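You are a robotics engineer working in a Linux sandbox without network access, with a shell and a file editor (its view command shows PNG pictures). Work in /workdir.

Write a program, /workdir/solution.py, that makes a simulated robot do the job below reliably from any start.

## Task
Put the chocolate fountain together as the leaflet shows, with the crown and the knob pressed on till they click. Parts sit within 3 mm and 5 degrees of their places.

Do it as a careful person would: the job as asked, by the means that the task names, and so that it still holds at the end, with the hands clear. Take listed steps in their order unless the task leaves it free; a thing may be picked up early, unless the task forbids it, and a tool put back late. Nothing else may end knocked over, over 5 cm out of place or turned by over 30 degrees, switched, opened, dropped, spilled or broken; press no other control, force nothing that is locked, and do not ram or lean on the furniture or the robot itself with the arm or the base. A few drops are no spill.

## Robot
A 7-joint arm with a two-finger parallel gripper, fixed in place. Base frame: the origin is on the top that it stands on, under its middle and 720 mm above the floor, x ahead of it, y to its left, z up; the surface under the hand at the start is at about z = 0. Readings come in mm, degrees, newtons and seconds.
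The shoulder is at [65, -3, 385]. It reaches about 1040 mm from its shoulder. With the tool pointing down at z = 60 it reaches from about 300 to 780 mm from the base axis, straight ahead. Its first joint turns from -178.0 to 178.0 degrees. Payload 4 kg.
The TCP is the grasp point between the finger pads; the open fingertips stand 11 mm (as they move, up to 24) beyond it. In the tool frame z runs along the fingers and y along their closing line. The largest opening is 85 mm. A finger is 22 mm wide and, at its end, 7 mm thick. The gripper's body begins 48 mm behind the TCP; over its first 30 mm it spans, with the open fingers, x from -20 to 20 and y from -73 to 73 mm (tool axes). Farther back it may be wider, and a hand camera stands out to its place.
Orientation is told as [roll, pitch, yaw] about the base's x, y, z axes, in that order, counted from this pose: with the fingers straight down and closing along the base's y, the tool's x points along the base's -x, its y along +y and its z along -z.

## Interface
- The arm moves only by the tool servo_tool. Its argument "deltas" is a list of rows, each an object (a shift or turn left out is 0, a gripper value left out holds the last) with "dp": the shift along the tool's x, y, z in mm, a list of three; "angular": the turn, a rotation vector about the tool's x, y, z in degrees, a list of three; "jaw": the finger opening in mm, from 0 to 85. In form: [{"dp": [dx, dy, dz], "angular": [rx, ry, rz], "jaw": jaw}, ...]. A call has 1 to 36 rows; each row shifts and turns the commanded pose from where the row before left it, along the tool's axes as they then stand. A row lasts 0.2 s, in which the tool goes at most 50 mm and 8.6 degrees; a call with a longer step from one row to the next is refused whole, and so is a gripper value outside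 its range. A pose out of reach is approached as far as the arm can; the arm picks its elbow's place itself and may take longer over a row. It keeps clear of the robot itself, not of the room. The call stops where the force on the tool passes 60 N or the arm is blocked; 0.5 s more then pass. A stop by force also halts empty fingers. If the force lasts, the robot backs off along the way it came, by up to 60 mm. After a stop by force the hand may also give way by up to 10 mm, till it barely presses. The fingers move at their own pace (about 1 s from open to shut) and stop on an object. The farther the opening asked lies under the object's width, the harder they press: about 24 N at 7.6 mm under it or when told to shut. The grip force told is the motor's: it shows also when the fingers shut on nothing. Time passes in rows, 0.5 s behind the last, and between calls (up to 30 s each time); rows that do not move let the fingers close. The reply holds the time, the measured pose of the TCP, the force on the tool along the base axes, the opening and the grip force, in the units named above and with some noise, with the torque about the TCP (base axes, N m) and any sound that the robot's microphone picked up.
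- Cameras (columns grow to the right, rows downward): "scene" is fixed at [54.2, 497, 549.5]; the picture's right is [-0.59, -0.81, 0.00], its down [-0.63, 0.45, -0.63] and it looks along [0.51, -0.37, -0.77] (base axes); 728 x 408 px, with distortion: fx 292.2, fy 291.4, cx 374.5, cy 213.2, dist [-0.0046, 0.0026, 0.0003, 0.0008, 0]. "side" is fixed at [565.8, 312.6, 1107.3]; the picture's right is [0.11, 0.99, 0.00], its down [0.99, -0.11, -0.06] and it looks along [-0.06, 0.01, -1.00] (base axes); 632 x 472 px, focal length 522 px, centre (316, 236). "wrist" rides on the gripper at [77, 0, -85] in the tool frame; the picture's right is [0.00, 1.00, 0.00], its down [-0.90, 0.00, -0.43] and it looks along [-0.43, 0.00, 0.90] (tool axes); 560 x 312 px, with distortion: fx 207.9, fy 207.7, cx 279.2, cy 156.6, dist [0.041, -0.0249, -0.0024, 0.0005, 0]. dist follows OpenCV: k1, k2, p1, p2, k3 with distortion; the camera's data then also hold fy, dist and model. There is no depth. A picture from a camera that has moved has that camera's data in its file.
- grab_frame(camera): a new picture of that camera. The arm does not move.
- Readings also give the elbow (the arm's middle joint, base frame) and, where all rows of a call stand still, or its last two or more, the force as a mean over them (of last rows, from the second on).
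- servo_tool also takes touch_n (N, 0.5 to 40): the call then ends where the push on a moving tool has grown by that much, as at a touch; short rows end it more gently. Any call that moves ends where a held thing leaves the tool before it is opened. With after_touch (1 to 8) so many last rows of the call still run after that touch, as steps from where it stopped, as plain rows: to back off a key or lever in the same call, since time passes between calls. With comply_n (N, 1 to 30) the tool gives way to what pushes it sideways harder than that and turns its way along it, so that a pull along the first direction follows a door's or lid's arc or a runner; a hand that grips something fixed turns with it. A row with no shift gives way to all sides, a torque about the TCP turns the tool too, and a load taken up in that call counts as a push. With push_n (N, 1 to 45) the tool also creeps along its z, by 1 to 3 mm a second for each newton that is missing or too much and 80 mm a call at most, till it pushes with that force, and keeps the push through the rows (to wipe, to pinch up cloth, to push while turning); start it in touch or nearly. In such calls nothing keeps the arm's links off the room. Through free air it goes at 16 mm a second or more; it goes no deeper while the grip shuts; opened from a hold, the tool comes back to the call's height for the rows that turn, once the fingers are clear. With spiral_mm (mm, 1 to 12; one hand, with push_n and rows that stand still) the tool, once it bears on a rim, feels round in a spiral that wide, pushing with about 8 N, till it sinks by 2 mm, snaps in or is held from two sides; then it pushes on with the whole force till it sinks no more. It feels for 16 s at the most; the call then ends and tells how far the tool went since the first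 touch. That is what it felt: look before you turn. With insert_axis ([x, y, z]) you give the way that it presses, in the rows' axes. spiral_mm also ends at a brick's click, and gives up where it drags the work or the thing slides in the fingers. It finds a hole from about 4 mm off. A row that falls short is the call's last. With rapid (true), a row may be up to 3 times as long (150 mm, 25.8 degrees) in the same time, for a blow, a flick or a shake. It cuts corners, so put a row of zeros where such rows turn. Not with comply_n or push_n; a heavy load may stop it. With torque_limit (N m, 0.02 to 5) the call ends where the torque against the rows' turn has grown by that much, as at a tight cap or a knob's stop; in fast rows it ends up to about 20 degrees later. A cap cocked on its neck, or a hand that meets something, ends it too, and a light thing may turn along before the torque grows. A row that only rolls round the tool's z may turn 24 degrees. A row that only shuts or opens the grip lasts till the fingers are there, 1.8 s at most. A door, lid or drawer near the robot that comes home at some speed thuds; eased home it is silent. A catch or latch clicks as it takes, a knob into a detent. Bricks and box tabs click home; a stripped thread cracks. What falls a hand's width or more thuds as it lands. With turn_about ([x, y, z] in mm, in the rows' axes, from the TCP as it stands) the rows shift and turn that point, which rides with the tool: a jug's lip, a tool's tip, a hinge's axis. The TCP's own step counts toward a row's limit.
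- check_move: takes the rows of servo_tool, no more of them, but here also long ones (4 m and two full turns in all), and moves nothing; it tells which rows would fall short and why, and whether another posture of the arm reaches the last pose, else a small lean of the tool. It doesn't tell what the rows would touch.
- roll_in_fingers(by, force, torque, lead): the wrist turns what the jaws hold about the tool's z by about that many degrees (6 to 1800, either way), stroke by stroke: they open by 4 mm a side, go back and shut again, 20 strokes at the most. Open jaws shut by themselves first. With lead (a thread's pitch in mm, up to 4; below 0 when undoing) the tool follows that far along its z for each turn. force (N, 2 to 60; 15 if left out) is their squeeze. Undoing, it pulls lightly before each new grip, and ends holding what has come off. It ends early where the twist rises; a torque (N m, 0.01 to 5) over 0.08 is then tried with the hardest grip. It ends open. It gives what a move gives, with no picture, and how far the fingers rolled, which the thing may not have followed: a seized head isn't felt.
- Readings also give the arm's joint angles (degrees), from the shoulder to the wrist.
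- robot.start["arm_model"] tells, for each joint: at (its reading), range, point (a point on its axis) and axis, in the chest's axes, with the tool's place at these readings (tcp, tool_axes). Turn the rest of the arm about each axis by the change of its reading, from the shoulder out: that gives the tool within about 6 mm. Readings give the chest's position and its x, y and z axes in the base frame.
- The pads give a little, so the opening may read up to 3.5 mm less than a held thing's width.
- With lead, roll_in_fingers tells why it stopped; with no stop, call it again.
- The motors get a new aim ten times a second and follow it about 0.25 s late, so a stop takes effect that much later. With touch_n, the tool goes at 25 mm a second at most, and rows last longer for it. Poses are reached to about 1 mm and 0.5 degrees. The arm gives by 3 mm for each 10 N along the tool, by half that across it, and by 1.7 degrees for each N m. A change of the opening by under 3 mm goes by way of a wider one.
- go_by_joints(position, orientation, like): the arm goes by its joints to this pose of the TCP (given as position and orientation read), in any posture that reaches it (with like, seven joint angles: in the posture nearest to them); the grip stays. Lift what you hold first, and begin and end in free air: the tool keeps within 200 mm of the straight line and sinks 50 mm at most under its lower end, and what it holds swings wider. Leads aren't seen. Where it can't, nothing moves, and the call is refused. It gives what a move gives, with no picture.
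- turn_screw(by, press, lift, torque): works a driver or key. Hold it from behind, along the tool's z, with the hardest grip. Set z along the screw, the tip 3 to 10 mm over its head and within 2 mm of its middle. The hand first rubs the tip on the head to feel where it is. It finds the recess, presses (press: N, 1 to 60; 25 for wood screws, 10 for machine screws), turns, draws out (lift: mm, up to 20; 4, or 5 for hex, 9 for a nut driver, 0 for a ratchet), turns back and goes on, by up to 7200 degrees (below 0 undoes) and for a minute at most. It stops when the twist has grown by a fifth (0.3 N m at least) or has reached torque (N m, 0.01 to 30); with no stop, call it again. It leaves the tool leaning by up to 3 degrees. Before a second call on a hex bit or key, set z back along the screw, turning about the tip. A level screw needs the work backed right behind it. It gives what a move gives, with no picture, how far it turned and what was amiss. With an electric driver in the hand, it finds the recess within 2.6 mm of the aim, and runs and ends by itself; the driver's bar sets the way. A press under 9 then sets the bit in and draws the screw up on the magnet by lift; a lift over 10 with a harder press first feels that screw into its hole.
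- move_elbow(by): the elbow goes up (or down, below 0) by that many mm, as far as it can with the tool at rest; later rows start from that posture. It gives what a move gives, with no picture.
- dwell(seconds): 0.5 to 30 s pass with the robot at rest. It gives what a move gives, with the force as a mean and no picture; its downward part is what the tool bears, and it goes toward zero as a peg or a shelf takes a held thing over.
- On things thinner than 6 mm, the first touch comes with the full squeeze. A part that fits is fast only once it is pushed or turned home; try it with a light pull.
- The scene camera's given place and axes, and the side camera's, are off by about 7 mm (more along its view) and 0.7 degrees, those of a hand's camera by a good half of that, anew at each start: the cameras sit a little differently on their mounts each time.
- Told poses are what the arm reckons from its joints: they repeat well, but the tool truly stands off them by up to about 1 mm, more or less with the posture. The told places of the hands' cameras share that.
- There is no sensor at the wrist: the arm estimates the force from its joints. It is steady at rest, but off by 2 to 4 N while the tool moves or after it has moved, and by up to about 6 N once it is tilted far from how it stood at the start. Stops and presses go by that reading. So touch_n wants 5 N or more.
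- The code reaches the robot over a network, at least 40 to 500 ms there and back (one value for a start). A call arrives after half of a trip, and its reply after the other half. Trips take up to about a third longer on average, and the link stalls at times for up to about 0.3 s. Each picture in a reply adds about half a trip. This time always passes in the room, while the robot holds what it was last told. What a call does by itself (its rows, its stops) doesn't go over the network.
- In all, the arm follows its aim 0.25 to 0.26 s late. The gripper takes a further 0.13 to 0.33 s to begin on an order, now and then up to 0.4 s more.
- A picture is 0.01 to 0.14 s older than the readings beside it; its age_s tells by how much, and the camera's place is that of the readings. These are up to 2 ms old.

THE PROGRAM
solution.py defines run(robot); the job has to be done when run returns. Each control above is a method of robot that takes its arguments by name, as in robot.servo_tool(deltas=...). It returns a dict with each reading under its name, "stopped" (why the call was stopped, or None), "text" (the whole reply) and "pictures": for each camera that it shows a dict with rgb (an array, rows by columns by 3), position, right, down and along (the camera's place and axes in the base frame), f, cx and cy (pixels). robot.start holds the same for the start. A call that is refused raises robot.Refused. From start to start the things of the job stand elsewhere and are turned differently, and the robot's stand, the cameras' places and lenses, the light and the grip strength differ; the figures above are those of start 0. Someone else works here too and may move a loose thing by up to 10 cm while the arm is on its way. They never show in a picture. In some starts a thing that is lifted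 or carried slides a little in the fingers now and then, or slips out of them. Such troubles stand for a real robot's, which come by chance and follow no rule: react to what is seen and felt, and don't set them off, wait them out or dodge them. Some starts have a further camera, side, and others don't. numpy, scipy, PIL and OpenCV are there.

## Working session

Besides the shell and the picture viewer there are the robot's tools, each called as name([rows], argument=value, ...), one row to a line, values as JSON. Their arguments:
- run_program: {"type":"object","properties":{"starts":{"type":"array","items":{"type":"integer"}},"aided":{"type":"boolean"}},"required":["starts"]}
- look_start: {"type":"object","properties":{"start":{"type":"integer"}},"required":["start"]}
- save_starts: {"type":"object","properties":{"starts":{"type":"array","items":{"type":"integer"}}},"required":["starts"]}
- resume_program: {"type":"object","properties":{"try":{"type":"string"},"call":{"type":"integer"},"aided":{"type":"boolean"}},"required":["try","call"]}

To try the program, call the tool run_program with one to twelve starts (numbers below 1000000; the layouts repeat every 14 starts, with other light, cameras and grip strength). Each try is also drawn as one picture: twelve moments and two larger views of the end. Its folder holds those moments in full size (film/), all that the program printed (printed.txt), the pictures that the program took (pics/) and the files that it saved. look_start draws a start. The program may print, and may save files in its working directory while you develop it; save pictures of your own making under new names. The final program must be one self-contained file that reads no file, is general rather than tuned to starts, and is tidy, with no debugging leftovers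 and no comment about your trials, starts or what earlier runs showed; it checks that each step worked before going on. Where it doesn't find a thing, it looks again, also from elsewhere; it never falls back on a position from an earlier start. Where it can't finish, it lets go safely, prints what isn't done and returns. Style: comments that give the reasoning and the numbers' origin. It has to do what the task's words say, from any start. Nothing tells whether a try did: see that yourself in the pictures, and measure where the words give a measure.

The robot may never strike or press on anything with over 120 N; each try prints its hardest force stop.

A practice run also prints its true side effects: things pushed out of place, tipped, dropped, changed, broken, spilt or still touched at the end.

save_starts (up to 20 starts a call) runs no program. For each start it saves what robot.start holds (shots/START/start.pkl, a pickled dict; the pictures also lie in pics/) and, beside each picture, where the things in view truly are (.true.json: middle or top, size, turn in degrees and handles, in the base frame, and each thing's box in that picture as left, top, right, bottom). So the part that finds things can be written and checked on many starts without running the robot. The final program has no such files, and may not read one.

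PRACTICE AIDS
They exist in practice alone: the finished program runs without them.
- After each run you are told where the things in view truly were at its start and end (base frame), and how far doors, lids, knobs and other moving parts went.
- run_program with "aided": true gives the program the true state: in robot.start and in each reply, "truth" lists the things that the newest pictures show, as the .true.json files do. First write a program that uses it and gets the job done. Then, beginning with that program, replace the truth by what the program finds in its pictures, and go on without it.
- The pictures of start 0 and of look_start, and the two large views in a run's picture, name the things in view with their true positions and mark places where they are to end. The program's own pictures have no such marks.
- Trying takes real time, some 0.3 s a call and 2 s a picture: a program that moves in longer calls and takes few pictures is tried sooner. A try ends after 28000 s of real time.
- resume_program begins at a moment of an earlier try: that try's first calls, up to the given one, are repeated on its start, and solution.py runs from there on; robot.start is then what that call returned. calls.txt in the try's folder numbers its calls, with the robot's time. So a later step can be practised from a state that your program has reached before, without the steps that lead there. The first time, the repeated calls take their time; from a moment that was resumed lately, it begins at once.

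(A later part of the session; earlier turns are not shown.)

View /workdir/v/a.png

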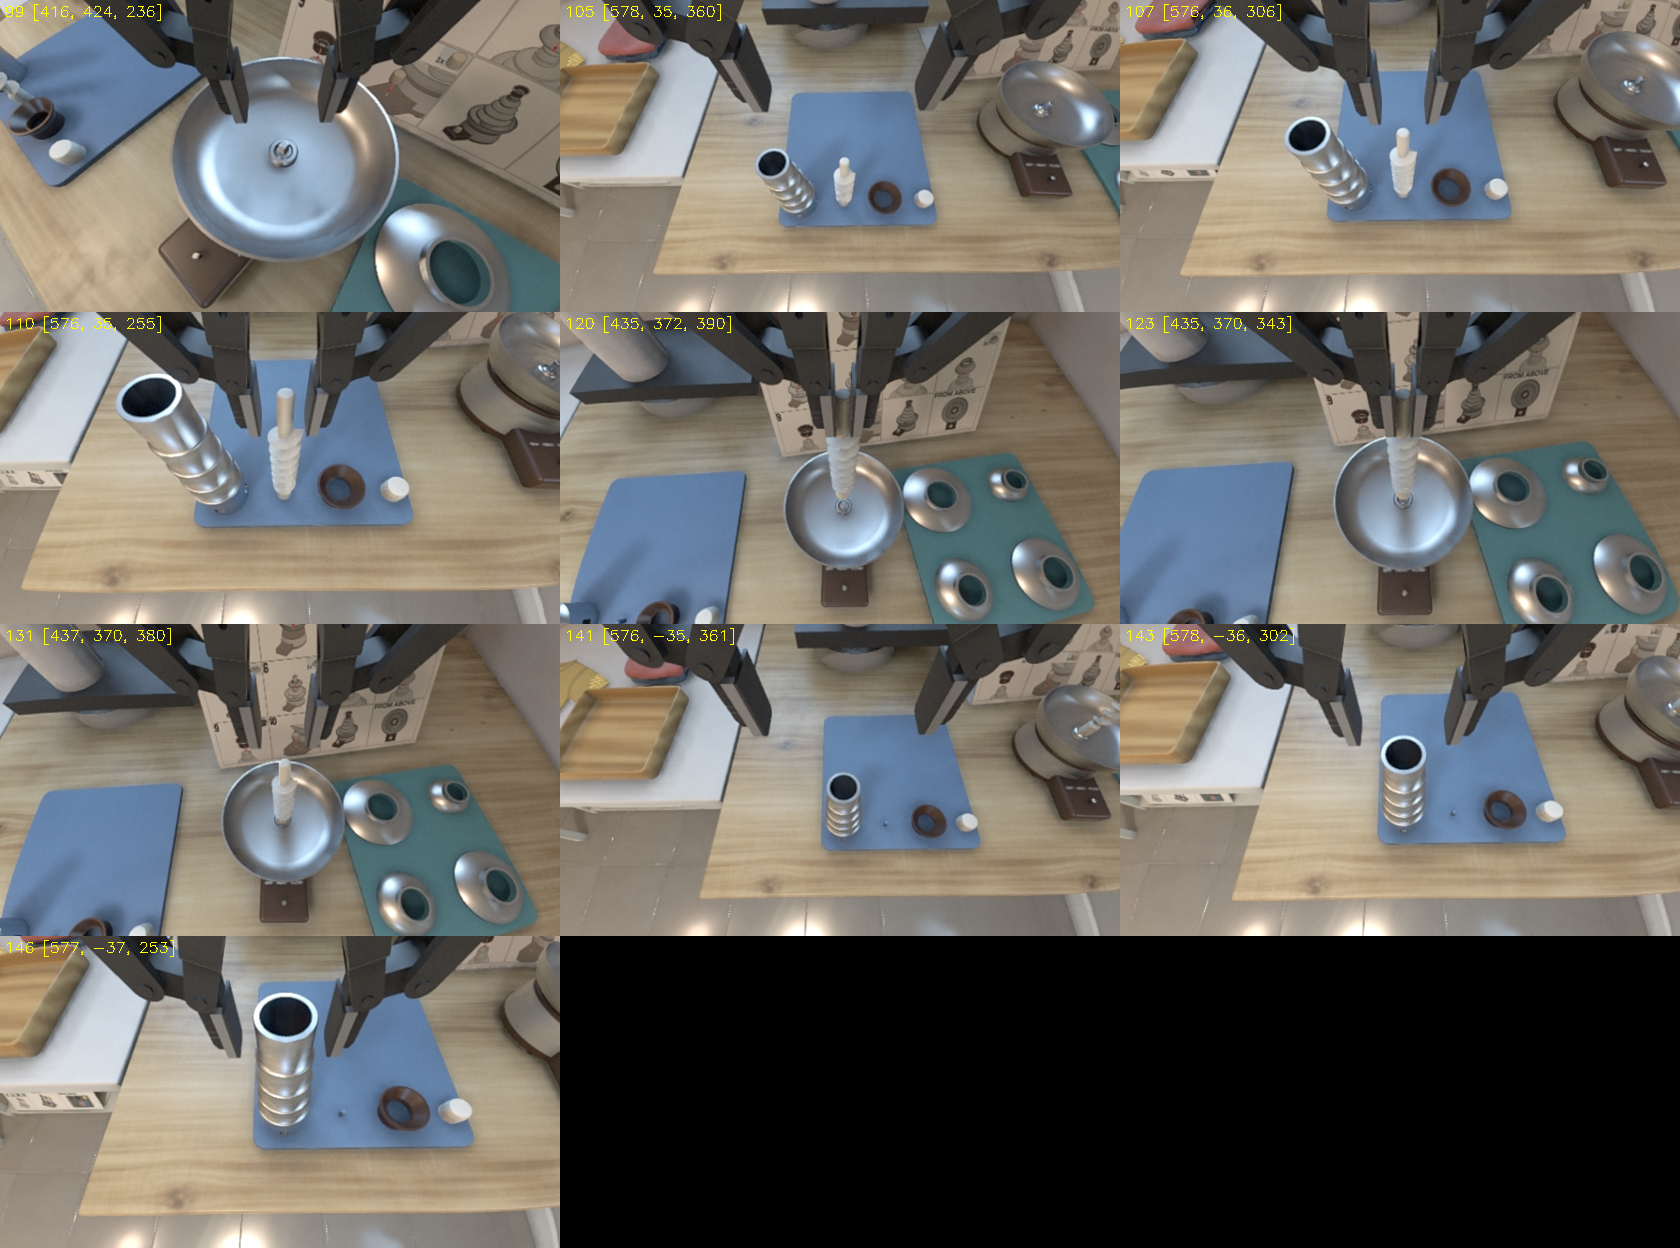

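```bash
cd /workdir && cat > solution.py <<'P'
def run(robot):
    s = robot.start
    print({k: s.get(k) for k in ('position', 'orientation', 'contact_force', 'width', 'stopped')})
    r = robot.grab_frame(camera='wrist')
    print([t for t in r['truth'] if 'auger' in t['name'] or 'basin' in t['name']])
P
```

```text
(no output)
```

resume_program(try="023_start207", call=111, aided=true)

```text
start 207: the program ran to its end; ended at 252 s after 1 calls; force stops 0; side effects: none; picture: runs/024_start207/film.png
truly, at the start (base frame, mm): chocolate fountain base middle [391.0, 375.0, 43.0], turned 87.0 degrees; fountain basin middle [355.0, 57.0, 27.0], turned 90.0 degrees; fountain auger middle [500.0, 36.0, 92.0], turned 90.0 degrees; fountain tower middle [501.0, -35.0, 92.0], turned 90.0 degrees; largest fountain tier middle [337.0, 551.0, 22.0], turned 96.0 degrees; large fountain tier middle [467.0, 694.0, 22.0], turned 96.0 degrees; small fountain tier middle [483.0, 557.0, 22.0], turned 96.0 degrees; smallest fountain tier middle [317.0, 689.0, 22.0], turned 96.0 degrees; fountain crown middle [499.0, 101.0, 21.0], turned 90.0 degrees; control knob middle [499.0, 168.0, 19.0], turned 90.0 degrees; leaflet middle [115.0, 456.0, 133.0], turned 96.0 degrees; teal drying board middle [400.0, 618.0, 5.0], turned 96.0 degrees; blue drying board middle [400.0, 57.0, 12.0], turned 90.0 degrees
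truly, at the end (base frame, mm): chocolate fountain base middle [391.0, 375.0, 43.0], turned 87.0 degrees; fountain basin middle [359.0, 376.0, 78.0], turned 120.0 degrees; fountain auger middle [359.0, 377.0, 155.0], turned 88.0 degrees; fountain tower middle [501.0, -35.0, 92.0], turned 90.0 degrees; largest fountain tier middle [337.0, 551.0, 22.0], turned 96.0 degrees; large fountain tier middle [467.0, 694.0, 22.0], turned 96.0 degrees; small fountain tier middle [483.0, 557.0, 22.0], turned 96.0 degrees; smallest fountain tier middle [317.0, 689.0, 22.0], turned 96.0 degrees; fountain crown middle [499.0, 101.0, 21.0], turned 90.0 degrees; control knob middle [499.0, 168.0, 19.0], turned 90.0 degrees; leaflet middle [115.0, 456.0, 133.0], turned 96.0 degrees; teal drying board middle [400.0, 618.0, 5.0], turned 96.0 degrees; blue drying board middle [400.0, 57.0, 12.0], turned 90.0 degrees
{'position': [359.1, 375.5, 280.5], 'orientation': [0.0, 0.0, -130.3], 'contact_force': [-0.2, -0.9, -1.7], 'width': 0.0, 'stopped': None}
[{'name': 'fountain basin', 'centre': [359.0, 376.0, 78.0], 'size': [173.0, 173.0, 36.0], 'yaw': 120.0, 'tilt': 0, 'foot_top_z': [60.0, 96.0]}, {'name': 'fountain auger', 'centre': [359.0, 377.0, 155.0], 'size': [24.0, 24.0, 166.0], 'yaw': 88.0, 'tilt': 0, 'foot_top_z': [72.0, 238.0]}]
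```

resume_program(try="023_start207", call=112, aided=true)

```text
start 207: the program ran to its end; ended at 255 s after 1 calls; force stops 0; side effects: cf auger is still touched; picture: runs/025_start207/film.png
truly, at the start (base frame, mm): chocolate fountain base middle [391.0, 375.0, 43.0], turned 87.0 degrees; fountain basin middle [355.0, 57.0, 27.0], turned 90.0 degrees; fountain auger middle [500.0, 36.0, 92.0], turned 90.0 degrees; fountain tower middle [501.0, -35.0, 92.0], turned 90.0 degrees; largest fountain tier middle [337.0, 551.0, 22.0], turned 96.0 degrees; large fountain tier middle [467.0, 694.0, 22.0], turned 96.0 degrees; small fountain tier middle [483.0, 557.0, 22.0], turned 96.0 degrees; smallest fountain tier middle [317.0, 689.0, 22.0], turned 96.0 degrees; fountain crown middle [499.0, 101.0, 21.0], turned 90.0 degrees; control knob middle [499.0, 168.0, 19.0], turned 90.0 degrees; leaflet middle [115.0, 456.0, 133.0], turned 96.0 degrees; teal drying board middle [400.0, 618.0, 5.0], turned 96.0 degrees; blue drying board middle [400.0, 57.0, 12.0], turned 90.0 degrees
truly, at the end (base frame, mm): chocolate fountain base middle [391.0, 375.0, 43.0], turned 87.0 degrees; fountain basin middle [359.0, 376.0, 78.0], turned 120.0 degrees; fountain auger middle [359.0, 377.0, 155.0], turned 88.0 degrees; fountain tower middle [501.0, -35.0, 92.0], turned 90.0 degrees; largest fountain tier middle [337.0, 551.0, 22.0], turned 96.0 degrees; large fountain tier middle [467.0, 694.0, 22.0], turned 96.0 degrees; small fountain tier middle [483.0, 557.0, 22.0], turned 96.0 degrees; smallest fountain tier middle [317.0, 689.0, 22.0], turned 96.0 degrees; fountain crown middle [499.0, 101.0, 21.0], turned 90.0 degrees; control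 knob middle [499.0, 168.0, 19.0], turned 90.0 degrees; leaflet middle [115.0, 456.0, 133.0], turned 96.0 degrees; teal drying board middle [400.0, 618.0, 5.0], turned 96.0 degrees; blue drying board middle [400.0, 57.0, 12.0], turned 90.0 degrees
{'position': [359.8, 375.4, 262.0], 'orientation': [0.0, 0.0, -129.8], 'contact_force': [-1.1, -0.9, -0.6], 'width': 0.0, 'stopped': "stopped in row 9: the force on the tool changed by as much as was asked; the commanded pose now lies on the row's line, as far along as the tool got"}
[{'name': 'fountain basin', 'centre': [359.0, 376.0, 78.0], 'size': [173.0, 173.0, 36.0], 'yaw': 120.0, 'tilt': 0, 'foot_top_z': [60.0, 96.0]}, {'name': 'fountain auger', 'centre': [359.0, 377.0, 155.0], 'size': [24.0, 24.0, 166.0], 'yaw': 88.0, 'tilt': 0, 'foot_top_z': [72.0, 238.0]}]
```

```bash
cd /workdir && ls && ls src dev runs && wc -l src/* && cat solution.py | head -30
```

```text
dev
pics
runs
shots
solution.py
src
start0
v
dev:
E.pkl
E2.pkl
a1.py
a2.py
a3.py
bench.py
bench_show.py
build.sh
cock.py
cock2.py
drop.py
dv.py
fake.py
fallen.py
final.py
geo.py
held.py
lib.py
lib2.py
lying.py
mix.sh
mont.py
p6_old.py
p7_old.py
pos.pkl
pp.py
q.py
slides.py
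slip.py
src_before_tidy
sub.py
t1.py
t10.py
t11.py
t12.py
t13.py
t2.py
t3.py
t4.py
t5.py
t6.py
t7.py
t8.py
t9.py
tail.py
yaw.py

runs:
002_start4
003_start7
004_start7
005_start0
006_start0
007_start0
008_start1
008_start2
008_start3
009_start10
009_start11
009_start12
009_start13
009_start17
009_start2
009_start4
009_start5
009_start6
009_start7
009_start8
009_start9
010_start0
010_start11
010_start8
011_start0
011_start11
011_start3
011_start8
012_start1
012_start10
012_start12
012_start13
012_start14
012_start15
012_start2
012_start4
012_start5
012_start6
012_start7
012_start9
013_start20
013_start21
013_start22
013_start23
013_start24
013_start25
013_start26
013_start27
013_start28
013_start29
013_start30
013_start31
014_start13
014_start14
014_start2
014_start5
015_start13
015_start32
015_start33
015_start34
015_start35
015_start36
015_start37
015_start38
015_start39
015_start5
016_start35
016_start38
016_start40
016_start41
016_start42
016_start43
016_start44
016_start45
016_start46
016_start47
016_start48
016_start49
017_start40
017_start42
017_start44
017_start50
017_start51
017_start52
017_start53
017_start54
017_start55
017_start56
017_start57
017_start58
018_start60
018_start61
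018_start62
018_start63
018_start64
018_start65
018_start66
018_start67
018_start68
018_start69
019_start70
019_start71
019_start72
019_start73
019_start74
019_start75
019_start76
019_start77
019_start78
019_start79
019_start80
019_start81
020_start82
020_start83
020_start84
020_start85
020_start86
020_start87
020_start88
020_start89
020_start90
020_start91
020_start92
020_start93
021_start100
021_start101
021_start102
021_start103
021_start104
021_start105
021_start94
021_start95
021_start96
021_start97
021_start98
021_start99
022_start55
022_start57
022_start64
022_start92
022_start93
022_start95
023_start200
023_start201
023_start202
023_start203
023_start204
023_start205
023_start206
023_start207
023_start208
023_start209
023_start210
023_start211
024_start207
025_start207

src:
p0_head.py
p1_geom.py
p2_hand.py
p2z_shapes.py
p3_vision.py
p4_fit.py
p5_arm.py
p6_scene.py
p7_job.py
   13 src/p0_head.py
   76 src/p1_geom.py
   41 src/p2_hand.py
  156 src/p2z_shapes.py
  108 src/p3_vision.py
  195 src/p4_fit.py
   72 src/p5_arm.py
  244 src/p6_scene.py
  583 src/p7_job.py
 1488 total
def run(robot):
    s = robot.start
    print({k: s.get(k) for k in ('position', 'orientation', 'contact_force', 'width', 'stopped')})
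    r = robot.grab_frame(camera='wrist')
    print([t for t in r['truth'] if 'auger' in t['name'] or 'basin' in t['name']])
```

```bash
cd /workdir && cat src/p0_head.py src/p6_scene.py
```

```text
"""Put the chocolate fountain together in the leaflet's order: basin, auger, tower, four tiers, crown, knob.

Only the wrist camera is used, since the fits have about a millimetre of play and the fixed cameras are 7 mm off.
All parts are round, so each is found by laying its outline over the edges in the pictures.

1. Survey the table from above, and learn from the parts how the camera sits on the hand.
2. For each part: look again just before taking it, carry it to the fountain, measure it in the fingers against
   the part that it goes on, and lower it till the force rises.
3. Check it: by the height at which it came to rest, by a picture after letting go, and for crown and knob by
   the click. After a mishap, find the fountain and the part anew and try again.

Lengths are in mm, angles in degrees, forces in N; places are in the base frame unless said otherwise.
"""


# ---------------------------------------------------------------------- what stands where

@dataclass
class Step:
    """How one part is taken and put in its place. The lengths are measured on the parts."""
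    width: float      # the opening that is read with the part in the fingers
    hold: float       # height of the fingertips above its underside: deep, so that a slide doesn't lose it
    lean: float       # of the hand; 45 keeps the palm off the tower that a ring passes down
    guide: str        # the part that shows where this one goes
    seat: float       # height of its underside above the table when it is home
    enters: float     # how far above that it first meets a tight place
    stations: tuple   # heights above the seat at which to stop, look and correct
    clicks: bool = False

    @property
    def within(self):
        """How far above its seat a part that is on may seem to be: well under the 9 mm or more of a miss."""
        return 4.5 if self.clicks else 6


# In the leaflet's order.
STEPS = {
    'basin': Step(25.9, 4.5, 0, 'base', 60, 25, (45,)),  # by its hub: pinched by the wall, it would sag
    'auger': Step(9.6, 140, 0, 'basin', 72, 13, (70, 24)),
    'tower': Step(33.9, 138, 0, 'basin', 64, 10, (190, 150, 25)),
    'largest tier': Step(55.0, 18, 45, 'tower', 100, 28, (140, 38)),
    'large tier': Step(50.4, 18, 45, 'tower', 128, 28, (112, 38)),
    'small tier': Step(45.2, 18, 45, 'tower', 156, 28, (84, 38)),
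    'smallest tier': Step(40.3, 18, 45, 'tower', 184, 30, (70, 40)),
    'crown': Step(53.2, 5, 0, 'tower', 221, 9, (70, 24), clicks=True),
    'knob': Step(25.9, 4, -12, 'base', 30, 10, (90, 22), clicks=True),  # the hand leans away from the basin
}
SPINDLE = 112.0  # from the fountain's axis to the knob's
CLEAR = 265.0    # nothing on the table is higher than the leaflet
AREA = np.array([240.0, -160.0]), np.array([620.0, 860.0])  # the table between the leaflet and its far edge
WHITE = ('auger', 'knob')
# The parts that can lie on their side: their tilt then, and the places (height, width) to take them by.
ON_ITS_SIDE = {'auger': (90, [(148, 10), (7, 21)]), 'tower': (94, [(92, 44)]), 'crown': (74, [(12, 53)]),
               'knob': (90, [(10, 26)])}
SEEN = 0.33      # the quality from which a fit counts: chance edges give up to 0.3, a part 0.45 and more
SURE = 0.38      # the same for the best of many places, since chance has more to choose from there


def has_fallen_over(pose):
    return tilt_of(pose) > 50


def has_its_colour(name, pose, picture):
    """White and dark brown parts stand out from the table and the boards; steel mirrors any colour."""
    if name in WHITE:
        return brightness(SHAPES[name], pose, picture) > 1.3
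    # The crown has up to 0.75 of the usual level, the table and the boards 0.9 and more.
    return name != 'crown' or darkness(SHAPES[name], pose, picture) < 0.85


def rests(name):
    """The ways in which a part may lie after a fall, each as its pose with the middle over the origin."""
    shape = SHAPES[name]
    ways = [(0, 0, z) for z in (3, 30, 65)]  # on the table or a board, on another part, in the basin
    ways += [(tilt, a, 10) for tilt in (17, 34) for a in range(0, 360, 45)]  # leaning on something
    if name in ON_ITS_SIDE:
        ways += [(ON_ITS_SIDE[name][0], a, 3) for a in range(0, 360, 4 if shape.height > 100 else 20)]
        ways += [(180, 0, 3)] * (name != 'auger')
    poses = [(Pose(np.zeros(3), turn(tilt * heading(a))), z) for tilt, a, z in ways]
    return [pose.shifted([*-pose(shape.middle)[:2], z - pose(shape.skin)[:, 2].min()]) for pose, z in poses]


class Scene:
    """What stands where, and how that is read from pictures."""

    def __init__(self):
        self.base = None     # the fountain's axis on the table; its x points to the console
        self.built = []
        self.loose = {}      # where the parts that are still to be fitted were last seen
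        self.held = None     # the name of the part in the fingers,
        self.in_hand = None  # and its pose in the tool frame

    @property
    def console(self):
        """The azimuth in which the console points."""
        return azimuth_of(self.base.R[:, 0])

    def home(self, name):
        """The pose that a part has in the finished fountain."""
        if name == 'base':
            return self.base
        return self.base * Pose([SPINDLE if name == 'knob' else 0, 0, STEPS[name].seat])

    def is_home(self, name, pose):
        """Within the task's 3 mm and 5 degrees; from above, heights are seen only to about 3 mm more."""
        off = pose.p - self.home(name).p
        return np.hypot(*off[:2]) < 3 and abs(off[2]) < 6 and tilt_of(pose) < 5

    def things(self):
        fountain = ['base', *self.built] if self.base else []
        return {**{name: self.home(name) for name in fountain}, **self.loose}

    def neighbours(self, name, near, picture):
        """The shapes and poses of what may hide a part near that place."""
        things = {n: pose for n, pose in self.things().items() if flat_distance(pose.p, near) < 220}
        if self.held:
            things[self.held] = picture.tool * self.in_hand
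        return [(SHAPES[n], pose) for n, pose in things.items() if n != name]

    def in_plain_view(self, name, picture):
        pose = self.loose.get(name)
        return pose and Trace(SHAPES[name], pose, picture, 0, self.neighbours(name, pose.p, picture)).share > 0.8

    def fit(self, name, guess, pictures, ways, pivot=None):
        return Fit(SHAPES[name], guess, pictures, ways, self.neighbours(name, guess.p, pictures[-1]), pivot)

    def sight(self, name, guess, pictures, spread=3):
        """The best fit of a loose part near the guess. Flat on a board or the table is likelier than askew."""
        shape = SHAPES[name]
        ways = freedom((spread, spread, 4), shape.tilts(spread), guess.R)
        fits = [(self.fit(name, guess, pictures, ways, guess(shape.middle)), 0)]
        if tilt_of(guess) < 15:
            fits += [(self.fit(name, Pose([*guess.p[:2], z]), pictures, freedom((spread, spread, 0.5))), bonus)
                     for z, bonus in ((BOARD, 0.1), (TABLE, 0.07))]
        return max(fits, key=lambda pair: pair[0].quality + pair[1])[0]

    def merit(self, name, fit):
        """A fit's quality, less what speaks against it being that part."""
        shape = SHAPES[name]
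        if fit.share < 0.3 or fit.pose(shape.skin)[:, 2].min() < TABLE - 5:  # barely seen, or sunk in the table
            return 0.0
        # On the shaft the auger is seen against the basin, which may shine as bright as it is.
        on_shaft = name == 'auger' and self.built and np.linalg.norm(fit.pose.p - self.home(name).p) < 15
        if not (on_shaft or any(has_its_colour(name, fit.pose, trace.picture) for trace in fit.traces)):
            return 0.0
        quality = min(fit.quality, 2 * fit.weakest()) if has_fallen_over(fit.pose) else fit.quality
        # Another part's rings may pass for this one's, so a pose within that part needs a better fit.
        middle = [fit.pose(shape.middle)]
        within = any(SHAPES[n].distance(other.inverse()(middle)) < 0 for n, other in self.loose.items() if n != name)
        return quality - 0.15 * within - 0.1 * (tilt_of(fit.pose) > 150)  # few falls end upside down

    def vacant(self, name, pose):
        """Whether the part has room there. What is fitted already doesn't count against the base."""
        return all(flat_distance(pose.p, other.p) > SHAPES[name].radius + SHAPES[n].radius - 10
                   for n, other in self.things().items() if n != name and (name != 'base' or n in self.loose))

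    def search(self, name, pictures):
        """Seek a part that stands upright, where no other part is known to stand. A doubtful find doesn't count."""
        if name == 'base':
            return self.search_base(pictures, AREA)
        shape = SHAPES[name]
        found = scan(shape, Pose(UP * BOARD), pictures, *AREA, slack=1)
        for pose in [pose for _, pose in found if self.vacant(name, pose)][:5]:
            views = best_views(shape, pose, pictures)
            fit = views and self.sight(name, pose, views)
            if fit and self.merit(name, fit) > SURE:
                self.loose[name] = fit.pose
                return True
        return False

    def candidates(self, name, pictures, area, guess=None):
        """Where a part may lie, also askew, on other parts or on the fountain: up to three merits and poses."""
        shape = SHAPES[name]
        keep = 8 if name in (*WHITE, 'crown') else 3  # small outlines match much else, but their colour sorts that out
        leads = [(score, pose, picture) for picture in pictures for rest in rests(name)
                 for score, pose in scan(shape, rest, [picture], *area, slack=1)[:keep]]
        guesses, tried = [guess] if guess else [], []
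        for _, pose, picture in sorted(leads, key=lambda lead: -lead[0]):
            middle = pose(shape.middle)
            rivals = sum(flat_distance(middle, other) < 20 for other in tried)
            if len(tried) < 24 and rivals < 6 and has_its_colour(name, pose, picture):
                tried.append(middle)
                # One picture leaves the distance open: the part may be farther along the line of sight.
                ray = (middle - picture.camera.p) / np.linalg.norm(middle - picture.camera.p)
                ways = np.r_[freedom((1.5, 1.5, 12), axes=turn(turn_between(UP, ray))),
                             freedom((0, 0, 0), shape.tilts(7), pose.R)]
                guesses.append(self.fit(name, pose, [picture], ways, middle).pose)
        if self.built:  # it may have fallen into its place, or part of the way
            guesses += [self.home(name).shifted(UP * z) for z in range(0, STEPS[name].stations[0], 10)]
        if self.built and name == 'auger':  # its socket may also catch on the shaft and hold it aslant
            slants = range(-18, 19, 6)
            guesses += [self.home(name).shifted(UP * 3).turned([x, y, 0]) for x in slants for y in slants]
        fits = [self.sight(name, guess, pictures) for guess in guesses]
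        found = []
        for merit, fit in sorted(((self.merit(name, fit), fit) for fit in fits), key=lambda pair: -pair[0]):
            # Even a weak fit is worth a closer look, but each place only once.
            if merit > 0.22 and all(np.linalg.norm(fit.pose.p - pose.p) > 12 for _, pose in found):
                found.append((merit, fit.pose))
        return found[:3]

    def search_base(self, pictures, area):
        """Seek the fountain by its widest part that shows from above, then its console all round."""
        name = 'basin' if self.built else 'base'
        shape, before = SHAPES[name], self.base
        rest = Pose(UP * (STEPS[name].seat + TABLE if self.built else TABLE))
        found = [pose for _, pose in scan(shape, rest, pictures, *area, slack=1) if self.vacant('base', pose)]
        for pose in found[:3]:
            views = best_views(shape, pose, pictures)
            self.base = Pose([*pose.p[:2], TABLE])
            if self.sight_fountain(name, views):
                tries = [self.base.turned(UP * a) for a in range(0, 360, 4)]
                self.base = max(tries, key=lambda base: console_edges(base, views))
                self.sight_fountain('base', views)
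                return True
        self.base = before
        return False

    def sight_fountain(self, guide, pictures, spread=3):
        """Measure where the fountain stands by one of its parts; False if that isn't seen near its place."""
        guess = self.home(guide)
        fit = self.fit(guide, guess, pictures, freedom((spread, spread, 0.4), (0, 0, 2.5 * (guide == 'base'))))
        if fit.quality < SEEN or fit.count < 5:
            return False
        self.base = Pose([*fit.pose.p[:2], TABLE], fit.pose.R)
        return True

    def console_is_gone(self, pictures):
        """Whether enough of the console's place is in view to tell that it isn't there."""
        fit = self.fit('base', self.base, pictures, freedom((3, 3, 0.4), (0, 0, 2.5)))
        return fit.count >= 10 and (fit.quality < SEEN or flat_distance(fit.pose.p, self.base.p) > 5)

    def sight_held(self, picture):
        """Measure where the part sits in the fingers now: as it did, or slid down, or else turned in them too."""
        tool = picture.tool
        guess = tool * self.in_hand
        pivot = guess(UP * (STEPS[self.held].hold + 4))
        steady = freedom((1, 0.3, 1), (0.25, 1, 0), tool.R)  # the pads fix it along their closing line only
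        fits = [self.fit(self.held, guess.shifted(-UP * slide), [picture], ways, pivot)
                for slide, ways in ((0, steady), (7, np.r_[steady, freedom((0, 0, 4))]), (0, 4 * steady))]
        doubt = 0.15 if self.held in WHITE else 0.08  # what more freedom gains by chance; white parts have few edges
        fit = max(zip(fits, (doubt, doubt - 0.05, 0)), key=lambda pair: pair[0].quality + pair[1])[0]
        if fit.quality > SEEN:
            self.in_hand = tool.inverse() * fit.pose

    def crowding(self, tool, opening, but=None, load=np.zeros((0, 3))):
        """How far the hand and its load come within 15 mm of parts, leaflet and table, as a cost."""
        half = opening / 2
        sides = (half, half + 14), (-half - 14, -half)
        fingers = [box_points((-13, 13), side, (-40, fingertip(opening))) for side in sides]
        points = tool(np.concatenate([HAND_BODY, *fingers, load]))
        # The leaflet stands on the robot's left, its foot at most 255 mm ahead, and leans back by 1 in 2.
        # It is a wide card that tips easily, so it is given three times the room.
        x, y, z = points.T
        gaps = [np.max([0.9 * (x - 255 + z / 2), 150 - y, z - CLEAR], 0).min() / 3]
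        gaps += [tool(np.r_[HAND_BODY, load])[:, 2].min() - BOARD]
        gaps += [SHAPES[n].distance(pose.inverse()(points)) for n, pose in self.things().items() if n != but]
        return sum(max(15 - gap, 0) ** 2 + 20 * max(3 - gap, 0) for gap in gaps)
```

```bash
cd /workdir && cat src/p7_job.py | head -420
```

```text
# ---------------------------------------------------------------------- poses of the hand

AZIMUTHS = range(-150, 210, 10)  # the turns of the hand about the vertical that are chosen from


def viewpoint(target, azimuth, lean, distance):
    """The tool pose at which the camera looks at the target from that distance."""
    R = hand(azimuth, lean)
    return Pose(target - R @ CAMERA(UP * distance), R)


@dataclass
class Way:
    """A way to take a part: the hand's azimuth and lean, and the height and width of the place that it grips."""
    azimuth: float
    lean: float
    hold: float
    width: float
    cost: float = 0

    def grip(self, part):
        """The tool pose that takes a part at that pose."""
        R = hand(self.azimuth, self.lean)
        if has_fallen_over(part):  # with the fingertips 2 mm past its axis
            return Pose(part(UP * self.hold) - R @ UP * (fingertip(self.width) - 2), R)
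        # A leaning hand takes the part with the lower corner of its pads, 7 mm from their middle.
        grip = Pose(UP * self.hold - R @ [-7 * (self.lean > 30), 0, fingertip(self.width)], R)
        return Pose(part.p, turn(turn_between(UP, part.axis))) * grip


def ways_to_take(name, pose):
    step = STEPS[name]
    if not has_fallen_over(pose):
        return [Way(azimuth, step.lean, step.hold, step.width) for azimuth in AZIMUTHS]
    # Across its axis, and as nearly from its top end as the table allows: then it can be turned upright.
    tops = AZIMUTHS if tilt_of(pose) > 150 else [azimuth_of(pose.axis)]
    _, places = ON_ITS_SIDE[name]
    return [Way(top + azimuth, lean, *place, cost + 150 * rank) for top in tops for rank, place in enumerate(places)
            for azimuth, lean, cost in ((180, 45, 0), (0, -25, 10), (180, 20, 30), (0, 0, 30))]


def holding(in_hand, place, azimuth):
    """The tool pose that holds a part upright with its underside at that place."""
    R = hand(azimuth)
    R = turn(turn_between(R @ in_hand.axis, UP)) @ R
    return Pose(place - R @ in_hand.p, R)


def backed_off(grip, by):
    """A grip's pose drawn back upward in the plane of the pads, so that they pass along the part."""
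    way = UP - grip.R[:, 1] * grip.R[2, 1]
    return grip.shifted(by * way / np.linalg.norm(way))


def elbow_room(pose):
    """How near the wrist comes to the shoulder at this pose or on the way up from it."""
    x, y, z = pose(-UP * WRIST) - SHOULDER
    return np.linalg.norm([x, y, max(z, 0)])


def strain(pose):
    """A cost for a wrist that is much twisted, or near the ends of its reach (240 to 735 mm from the shoulder)."""
    wrist = pose(-UP * WRIST) - SHOULDER
    twist = wrap(azimuth_of(-pose.R[:, 1]) - 90 - azimuth_of(wrist))
    beyond = max(np.linalg.norm(wrist) - 690, 270 - elbow_room(pose), 0)
    return (beyond / 2.5) ** 2 + (twist / 25) ** 2 + (max(abs(twist) - 100, 0) / 2) ** 2


def poses_along(route):
    return [a.turned(s * turn_from(a.R, b.R)).shifted(s * (b.p - a.p))
            for a, b in zip(route, route[1:]) for s in np.linspace(0, 1, 20)]


# ---------------------------------------------------------------------- the job

TWISTS = (9, -9, 18, -18, 27, -27, 36, -36, 45)  # a quarter turn, in steps of the play of the auger's square socket
PLAY = 18      # the fingers open this much wider than a part, to pass it on both sides
CARRYING = 18  # mm a row, or 90 mm a second: slow enough that a tall part which slips out may land on its feet
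TOUCH = 7      # the least rise that the force reading, which errs by 2 to 4 N in motion, tells for sure
BUMP = 10      # the same with more margin, for moves that should meet nothing


class Job:
    def __init__(self, robot):
        self.arm, self.scene = Arm(robot), Scene()
        self.mishaps = (Trouble, robot.Refused)
        self.rack = {}       # where each part stood at first: flat and free once it is taken
        self.board = 0.0     # the direction of the blue board, and so of the square peg that the auger stands on
        self.way = None      # how the part in the fingers was taken,
        self.gripped = 0.0   # and the opening then

    # ------------------------------------------------------------------ getting about

    def feel(self, goal, **options):
        """A move that may end at a touch. Tells whether it got to the goal."""
        arm, scene = self.arm, self.scene
        arrived = arm.go(goal, **options)
        name = scene.held
        if name and ('left the tool' in (arm.stopped or '') or arm.width < self.gripped - 5):  # the pads give 3.5
            scene.loose[name], scene.held = Pose([*(arm.tool * scene.in_hand).p[:2], BOARD]), None
            arm.grip(self.gripped + PLAY)  # the fingers may have shut on the tower instead
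            raise Trouble(f'the {name} slipped out of the fingers')
        if arrived and np.linalg.norm(goal.p - arm.tool.p) > 15:  # more than it gives under the hardest press
            raise Trouble('the arm fell short of its goal')
        return arrived

    def move(self, goal, **options):
        """A move through free air."""
        if not self.feel(goal, **options):
            raise Trouble(f'the arm was stopped: {self.arm.stopped}')

    def load(self):
        """Points on the held part, in the tool frame."""
        scene = self.scene
        return scene.in_hand(SHAPES[scene.held].skin) if scene.held else np.zeros((0, 3))

    def raised(self, pose, height=CLEAR - 12):
        """The pose, lifted till the hand and its load are above that height: by default, above the crown's top."""
        lowest = min(pose(np.r_[HAND_BODY, self.load()])[:, 2].min(), pose.p[2] - 25)
        return pose.shifted(UP * max(height - lowest, 0))

    def effort(self, pose, opening, but=None):
        """A cost for a pose of the hand that is cramped, or hard to reach."""
        return self.scene.crowding(pose, opening, but) + strain(pose) + strain(self.raised(pose))

    def route(self, goal, height=CLEAR - 12):
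        """Up, across and not down again. The hand turns the way that keeps the last joint off its stops."""
        start, goal = self.raised(self.arm.tool, height), self.raised(goal, height)
        headings = []
        for pose in (start, goal):
            bearing = azimuth_of(pose.p - SHOULDER)
            headings.append(bearing + wrap(azimuth_of(-pose.R[:, 1]) - 90 - bearing))
        route = [start, goal]
        if abs(headings[1] - headings[0]) > 160:  # in one piece, the turn might go the other way round
            route.insert(1, Pose((start.p + goal.p) / 2, turn(UP * (headings[1] - headings[0]) / 2) @ start.R))
        if height < CLEAR + 100 and min(map(elbow_room, poses_along(route))) < 260:  # it would fold the arm up
            return self.route(goal, height + 20)
        return route

    def carrying_route(self, goal):
        """The way for the held part: low over the table to beside the goal, and only there upward.

        So it has little height to fall if the grip fails. The hand that leans over a tier has no room beside
        the fountain, so tiers go straight up; being flat, they hardly ever land on their back.
        """
        def crowding(pose):
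            return self.scene.crowding(pose, self.gripped, load=self.load())

        toward = azimuth_of(self.arm.tool.p - goal.p)
        spots = [goal.shifted(far * heading(toward + a)) for far in (70, 110, 150, 200) for a in (0, -25, 25, -50, 50)]
        for height in (35, 55, 85) if STEPS[self.scene.held].lean < 30 else ():  # 35 clears the peg on the board
            for spot in spots:
                route = self.route(spot.shifted(-UP * spot.p[2]), height) + [spot, goal]
                allowed = min(crowding(route[0]), 50) + 1  # it may start as close as 8 mm to a neighbour
                if all(crowding(pose) < allowed for pose in poses_along(route)[::-1]):
                    return route
        return self.route(goal)

    def follow(self, route, pace, jaw=None):
        if route[0].p[2] > self.arm.tool.p[2] + 3:
            self.move(route[0], pace=pace)
        for pose in route[1:]:
            self.move(pose, pace=pace, jaw=jaw)

    def carry_to(self, poses, height):
        """Carry the held part to that height above the first of these poses that is in reach; tells its index."""
        for k, pose in enumerate(poses[:12]):
            route = self.carrying_route(pose.shifted(UP * height))
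            if self.arm.reaches(route + [pose]):
                self.follow(route, CARRYING)
                return k
        raise Trouble(f'the place for the {self.scene.held} is out of reach')

    def travel(self, goal, jaw=None):
        """Go to above the goal, over everything."""
        self.follow(self.route(goal), 48, jaw)  # a row goes 50 mm at most

    def unwind(self):
        """Straight moves wind the arm up toward its joints' stops: swing it, high up, into its plain posture."""
        self.arm.go(self.raised(self.arm.tool, CLEAR + 110))
        self.arm.swing_to(Pose([400, 300, 420], hand(40, 10)))  # over the middle of the table

    def look_from(self, pose):
        """A picture from that pose, or from as little above it as there is room."""
        while self.scene.crowding(pose, 85, load=self.load()) and pose.p[2] < self.raised(pose).p[2]:
            pose = pose.shifted(UP * 20)
        self.travel(pose, jaw=None if self.scene.held else 85)
        if self.arm.tool.p[2] > pose.p[2] + 3 and not self.feel(pose, touch=BUMP):  # a lost part may be in the way
            self.move(self.arm.tool.shifted(UP * 30))
        return self.arm.look()

    # ------------------------------------------------------------------ finding things

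    def survey(self):
        """Look over the table, learn how the camera sits on the hand, and find all parts."""
        arm, scene = self.arm, self.scene
        self.unwind()
        # Target, azimuth, lean and distance: the left, the middle and the right of the table, the ends twice.
        views = [((410, 650, 20), 60, 30, 360), ((410, 650, 20), 130, 25, 360), ((400, 360, 40), 45, 10, 340),
                 ((440, 60, 20), 90, 0, 360), ((440, 60, 20), 0, 10, 400)]
        pictures = []
        for view in views:
            self.travel(viewpoint(*view), jaw=85)
            pictures.append(arm.look())
        # The large rings can be told apart even before the camera's place is known.
        rings = ('basin', 'largest tier', 'large tier', 'small tier')
        self.learn_mount([(SHAPES[name], pose) for name in rings
                          for _, pose in scan(SHAPES[name], Pose(UP * BOARD), pictures, *AREA, slack=4)[:1]], pictures)
        # Larger parts first: the places they take are then ruled out for the smaller ones.
        names = (*rings, 'base', 'tower', 'smallest tier', 'crown', 'knob', 'auger')
        missing = [name for name in names if not scene.search(name, pictures)]
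        for name in sorted(missing, key=lambda n: -SHAPES[n].height):  # know the tall ones before going low
            if name == 'base' or not self.pick_out(name, pictures, AREA):
                self.look_for(name)
        self.board = board_turn(pictures, scene.loose['auger'].p)
        self.rack = {**scene.loose, 'auger': scene.loose['basin']}  # the auger's own place has the peg in it
        # From afar a shift of the camera looks like a turn; close views with the hand turned tell the two apart.
        for _ in range(3):
            close = [self.look_from(Pose(scene.loose['basin'].p + UP * 95, hand(a))) for a in (-75, 15, 105)]
            if not any(self.has_moved('basin', [picture]) for picture in close):
                pictures += close
                break
        self.learn_mount([(SHAPES[name], pose) for name, pose in scene.loose.items() if name not in WHITE], pictures)

    def learn_mount(self, sightings, pictures):
        for _ in range(2):
            self.arm.mount, sightings = calibrate(sightings, pictures, self.arm.mount)
            for picture in pictures:
                picture.set_mount(self.arm.mount)

    def look_over(self, place, aside=0, twist=0):
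        """A picture of a place on the table from high above, and from so many mm to the side."""
        place, bearing = place * [1, 1, 0], azimuth_of(place - SHOULDER)
        far = flat_distance(place, SHOULDER)
        pose = viewpoint(place, bearing + twist, np.clip((far - 450) / 10, 10, 35), 380)  # a lean lengthens the reach
        return self.look_from(self.raised(pose.shifted(heading(bearing + 90) * aside)))

    def look_closely(self, name, place):
        """Two pictures of a part at that place, 90 mm apart and from 180 mm above it; none if that is out of reach."""
        shape = SHAPES[name]
        middle, distance = place(shape.middle), 180 + shape.height / 2
        # At a lean of 25 degrees the camera looks straight down.
        poses = [viewpoint(middle, azimuth, lean, distance) for lean in (25, 0) for azimuth in AZIMUTHS]
        pose = min(poses, key=lambda p: self.effort(p, 85))
        poses = [pose.shifted(pose.R[:, 1] * aside) for aside in (-45, 45)]
        if not self.arm.reaches(self.route(poses[0]) + [poses[0], *map(self.raised, poses), poses[1]]):
            return []
        return [self.look_from(pose) for pose in poses]

    def pick_out(self, name, pictures, area):
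        """Seek a part in these far views, and go close to each likely place to make sure."""
        scene = self.scene
        if name == 'base':
            return scene.search_base(pictures, area)
        best = SURE
        for _, guess in scene.candidates(name, pictures, area, scene.loose.get(name)):
            middle, views = guess(SHAPES[name].middle)[:2], self.look_closely(name, guess)
            for merit, pose in scene.candidates(name, views, (middle - 20, middle + 20), guess) if views else ():
                if merit > best:
                    best, scene.loose[name] = merit, pose
            if best > 0.55:  # far beyond what chance edges give
                break
        return best > SURE

    def look_for(self, name, near=None):
        """Find a part that is not where it was: look round its last place, then over the whole table."""
        if near is not None:
            # Three views side by side, so that heights can be told. A part is moved or bounces 140 mm at most.
            pictures = [self.look_over(near, aside) for aside in (-110, 0, 110)]
            if self.pick_out(name, pictures, np.clip([near[:2] - 140, near[:2] + 140], *AREA)):
                return
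        for twist in (25, -25):
            pictures = [self.look_over(np.array([430.0, y, 0]), twist=twist) for y in range(-20, 800, 150)]
            if self.pick_out(name, pictures, AREA):
                return
        raise Trouble(f'the {name} is nowhere to be seen')

    def inspect_fountain(self, height=160):
        """Measure the fountain from above: its axis by the widest part, its turn by the console."""
        scene = self.scene
        for _ in range(3):
            pictures = [self.look_from(Pose(scene.base([25, 0, height]), hand(scene.console)))]
            if scene.sight_fountain('basin' if scene.built else 'base', pictures):
                scene.sight_fountain('base', pictures, spread=0.2)
                return
            self.look_for('base', scene.base.p)
        raise Trouble('the fountain is not to be seen from above')

    def has_moved(self, name, pictures):
        """Measure a loose part again; if it is gone from its place, find it anew and say so."""
        scene = self.scene
        before = scene.loose[name]
        fit = scene.sight(name, before, pictures[-1:])
        if fit.quality < SEEN - 0.1 * (len(pictures) > 1) or fit.share < 0.15:  # in the second, the fingers shade it
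            self.look_for(name, before.p)
            return True
        scene.loose[name] = scene.sight(name, fit.pose, pictures, 1).pose if len(pictures) > 1 else fit.pose
        return flat_distance(fit.pose.p, before.p) > 8  # about the room on each side of the open fingers

    # ------------------------------------------------------------------ taking a part

    def placing_azimuths(self, name, way):
        """Round parts go on at any azimuth. The auger's square socket stands like the peg, and must meet the shaft."""
        if name != 'auger':
            return AZIMUTHS
        return way.azimuth + wrap(self.scene.console - self.board, 90) + np.array([0, -90, 90])

    def placing_cost(self, name, in_hand, azimuth):
        scene, step = self.scene, STEPS[name]
        pose = holding(in_hand, scene.home(name).p, azimuth)
        cost = scene.crowding(pose, step.width + PLAY, name)
        cost += strain(pose) + strain(pose.shifted(UP * step.stations[0]))
        if name in ('basin', 'auger', 'knob'):  # keep the console in view: past the basin it shows only aslant
            cost += ((abs(wrap(azimuth - scene.console)) - 47 * (name == 'basin')) / 5) ** 2
        return cost

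    def choose_way(self, name):
        """The way of taking a part that leaves most room and is within reach."""
        pose = self.scene.loose[name]

        def cost(way):
            grip = way.grip(pose)
            total = way.cost + self.effort(grip, way.width + PLAY, name)
            if name == 'auger' and not has_fallen_over(pose):
                in_hand = grip.inverse() * pose
                total += min(self.placing_cost(name, in_hand, a) for a in self.placing_azimuths(name, way))
            return total

        for way in sorted(ways_to_take(name, pose), key=cost)[:12]:
            grip = way.grip(pose)
            # The blocks round the hand are up to 10 mm too large, which is a crowding of 900.
            if self.scene.crowding(grip, way.width + PLAY, name) < 900 and self.arm.reaches(self.route(grip) + [grip]):
                return way
        raise Trouble(f'the {name} is out of reach')

    def approach(self, name, way, first):
        """Bring the open fingers round a part in three stages. False as soon as a look shows that something moved."""
        arm, scene = self.arm, self.scene

        def grip(back=0):
            return backed_off(way.grip(scene.loose[name]), back)

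        self.travel(grip(50), jaw=85)
        # Only the two tall parts could have been moved into the hand's way down.
        tall = [n for n in ('tower', 'auger') if n in scene.loose and (n == name or first)]
        pictures = [arm.look()] if tall else []
        if any((n == name or scene.in_plain_view(n, pictures[0])) and self.has_moved(n, pictures) for n in tall):
            return False
        self.move(grip(50), jaw=way.width + PLAY)
        pictures = [arm.look()]
        if self.has_moved(name, pictures):
            return False
        if not (self.feel(grip(12), pace=10, touch=BUMP) and self.feel(grip(), pace=5, touch=BUMP)):
            self.move(backed_off(arm.tool, 30))
            raise Trouble(f'the hand met something on its way to the {name}')
        if self.has_moved(name, pictures + [arm.look()]):
            return False
        if np.linalg.norm(grip().p - arm.tool.p) > 1.2:  # the arm reaches poses to about 1 mm
            self.feel(grip(), pace=3, touch=BUMP)
        return True

    def fetch(self, name):
        """Take a part and lift it. One that has fallen over is only stood up again, to be taken anew."""
        arm, scene = self.arm, self.scene
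        for count in range(4):
            self.unwind()
            way = self.choose_way(name)
            if self.approach(name, way, first=count == 0):
                break
        else:
            raise Trouble(f'the {name} is not where it seems to be')
        arm.grip(0)
        part = scene.loose[name]
        # The opening tells whether the fingers hold the intended place; for a fallen part any firm hold will do.
        if not (arm.width > 0.7 * way.width if has_fallen_over(part) else abs(arm.width - way.width) < 2.5):
            arm.grip(way.width + PLAY)
            raise Trouble(f'the {name} could not be gripped')
        in_hand = arm.tool.inverse() * scene.loose.pop(name)
        in_hand.p[1] = way.grip(part).inverse()(part.p)[1]  # the fingers have pushed it to their middle
        scene.held, scene.in_hand, self.way, self.gripped = name, in_hand, way, arm.width
        self.move(arm.tool.shifted(UP * 25), pace=8)
        if has_fallen_over(part):
            self.put_back()
            raise Trouble(f'the {name} had fallen over')

    def let_go(self):
        """Let go of a part that stands on something, and draw the hand back."""
        arm, scene, name = self.arm, self.scene, self.scene.held
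        scene.loose[name], scene.held = arm.tool * scene.in_hand, None
        self.move(arm.tool.shifted(UP * 2.5))  # take the load off, so that the fingers don't drag the part
        arm.grip(self.gripped + PLAY)
        self.move(backed_off(arm.tool, 60), pace=15)

    def put_back(self):
        """Set the held part down where it stood at first, as upright as the table lets the hand lean."""
        scene, name = self.scene, self.scene.held
        if self.has_clicked(name):  # lifting it would take the fountain apart
            return self.let_go()
        lean = np.degrees(np.arctan2(scene.in_hand.axis[0], -scene.in_hand.axis[2]))
        if name == 'auger' and self.gripped > 13:  # not held by its rod: it is laid in the open, to be taken anew
            lean = self.way.lean
        elif SHAPES[name].height < 100:  # beyond these leans the camera or the flange would touch the board
            lean = np.clip(lean, -48, 55)
        poses = []
        for azimuth in AZIMUTHS:
            points = self.load() @ hand(azimuth, lean).T
            poses.append(Pose(self.rack[name].p - [*points.mean(0)[:2], points[:, 2].min()], hand(azimuth, lean)))
        poses.sort(key=lambda p: self.effort(p, self.gripped + PLAY))
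        pose = poses[self.carry_to(poses, 45)]
        if self.feel(pose.shifted(UP * 45), pace=25, touch=BUMP):
            self.feel(pose.shifted(-UP * 15), pace=5, touch=TOUCH)
        self.let_go()

    # ------------------------------------------------------------------ putting it in its place

    def over_seat(self, azimuth, height, offset=np.zeros(3)):
        """The tool pose that holds the part upright, that far above its seat."""
        scene = self.scene
```

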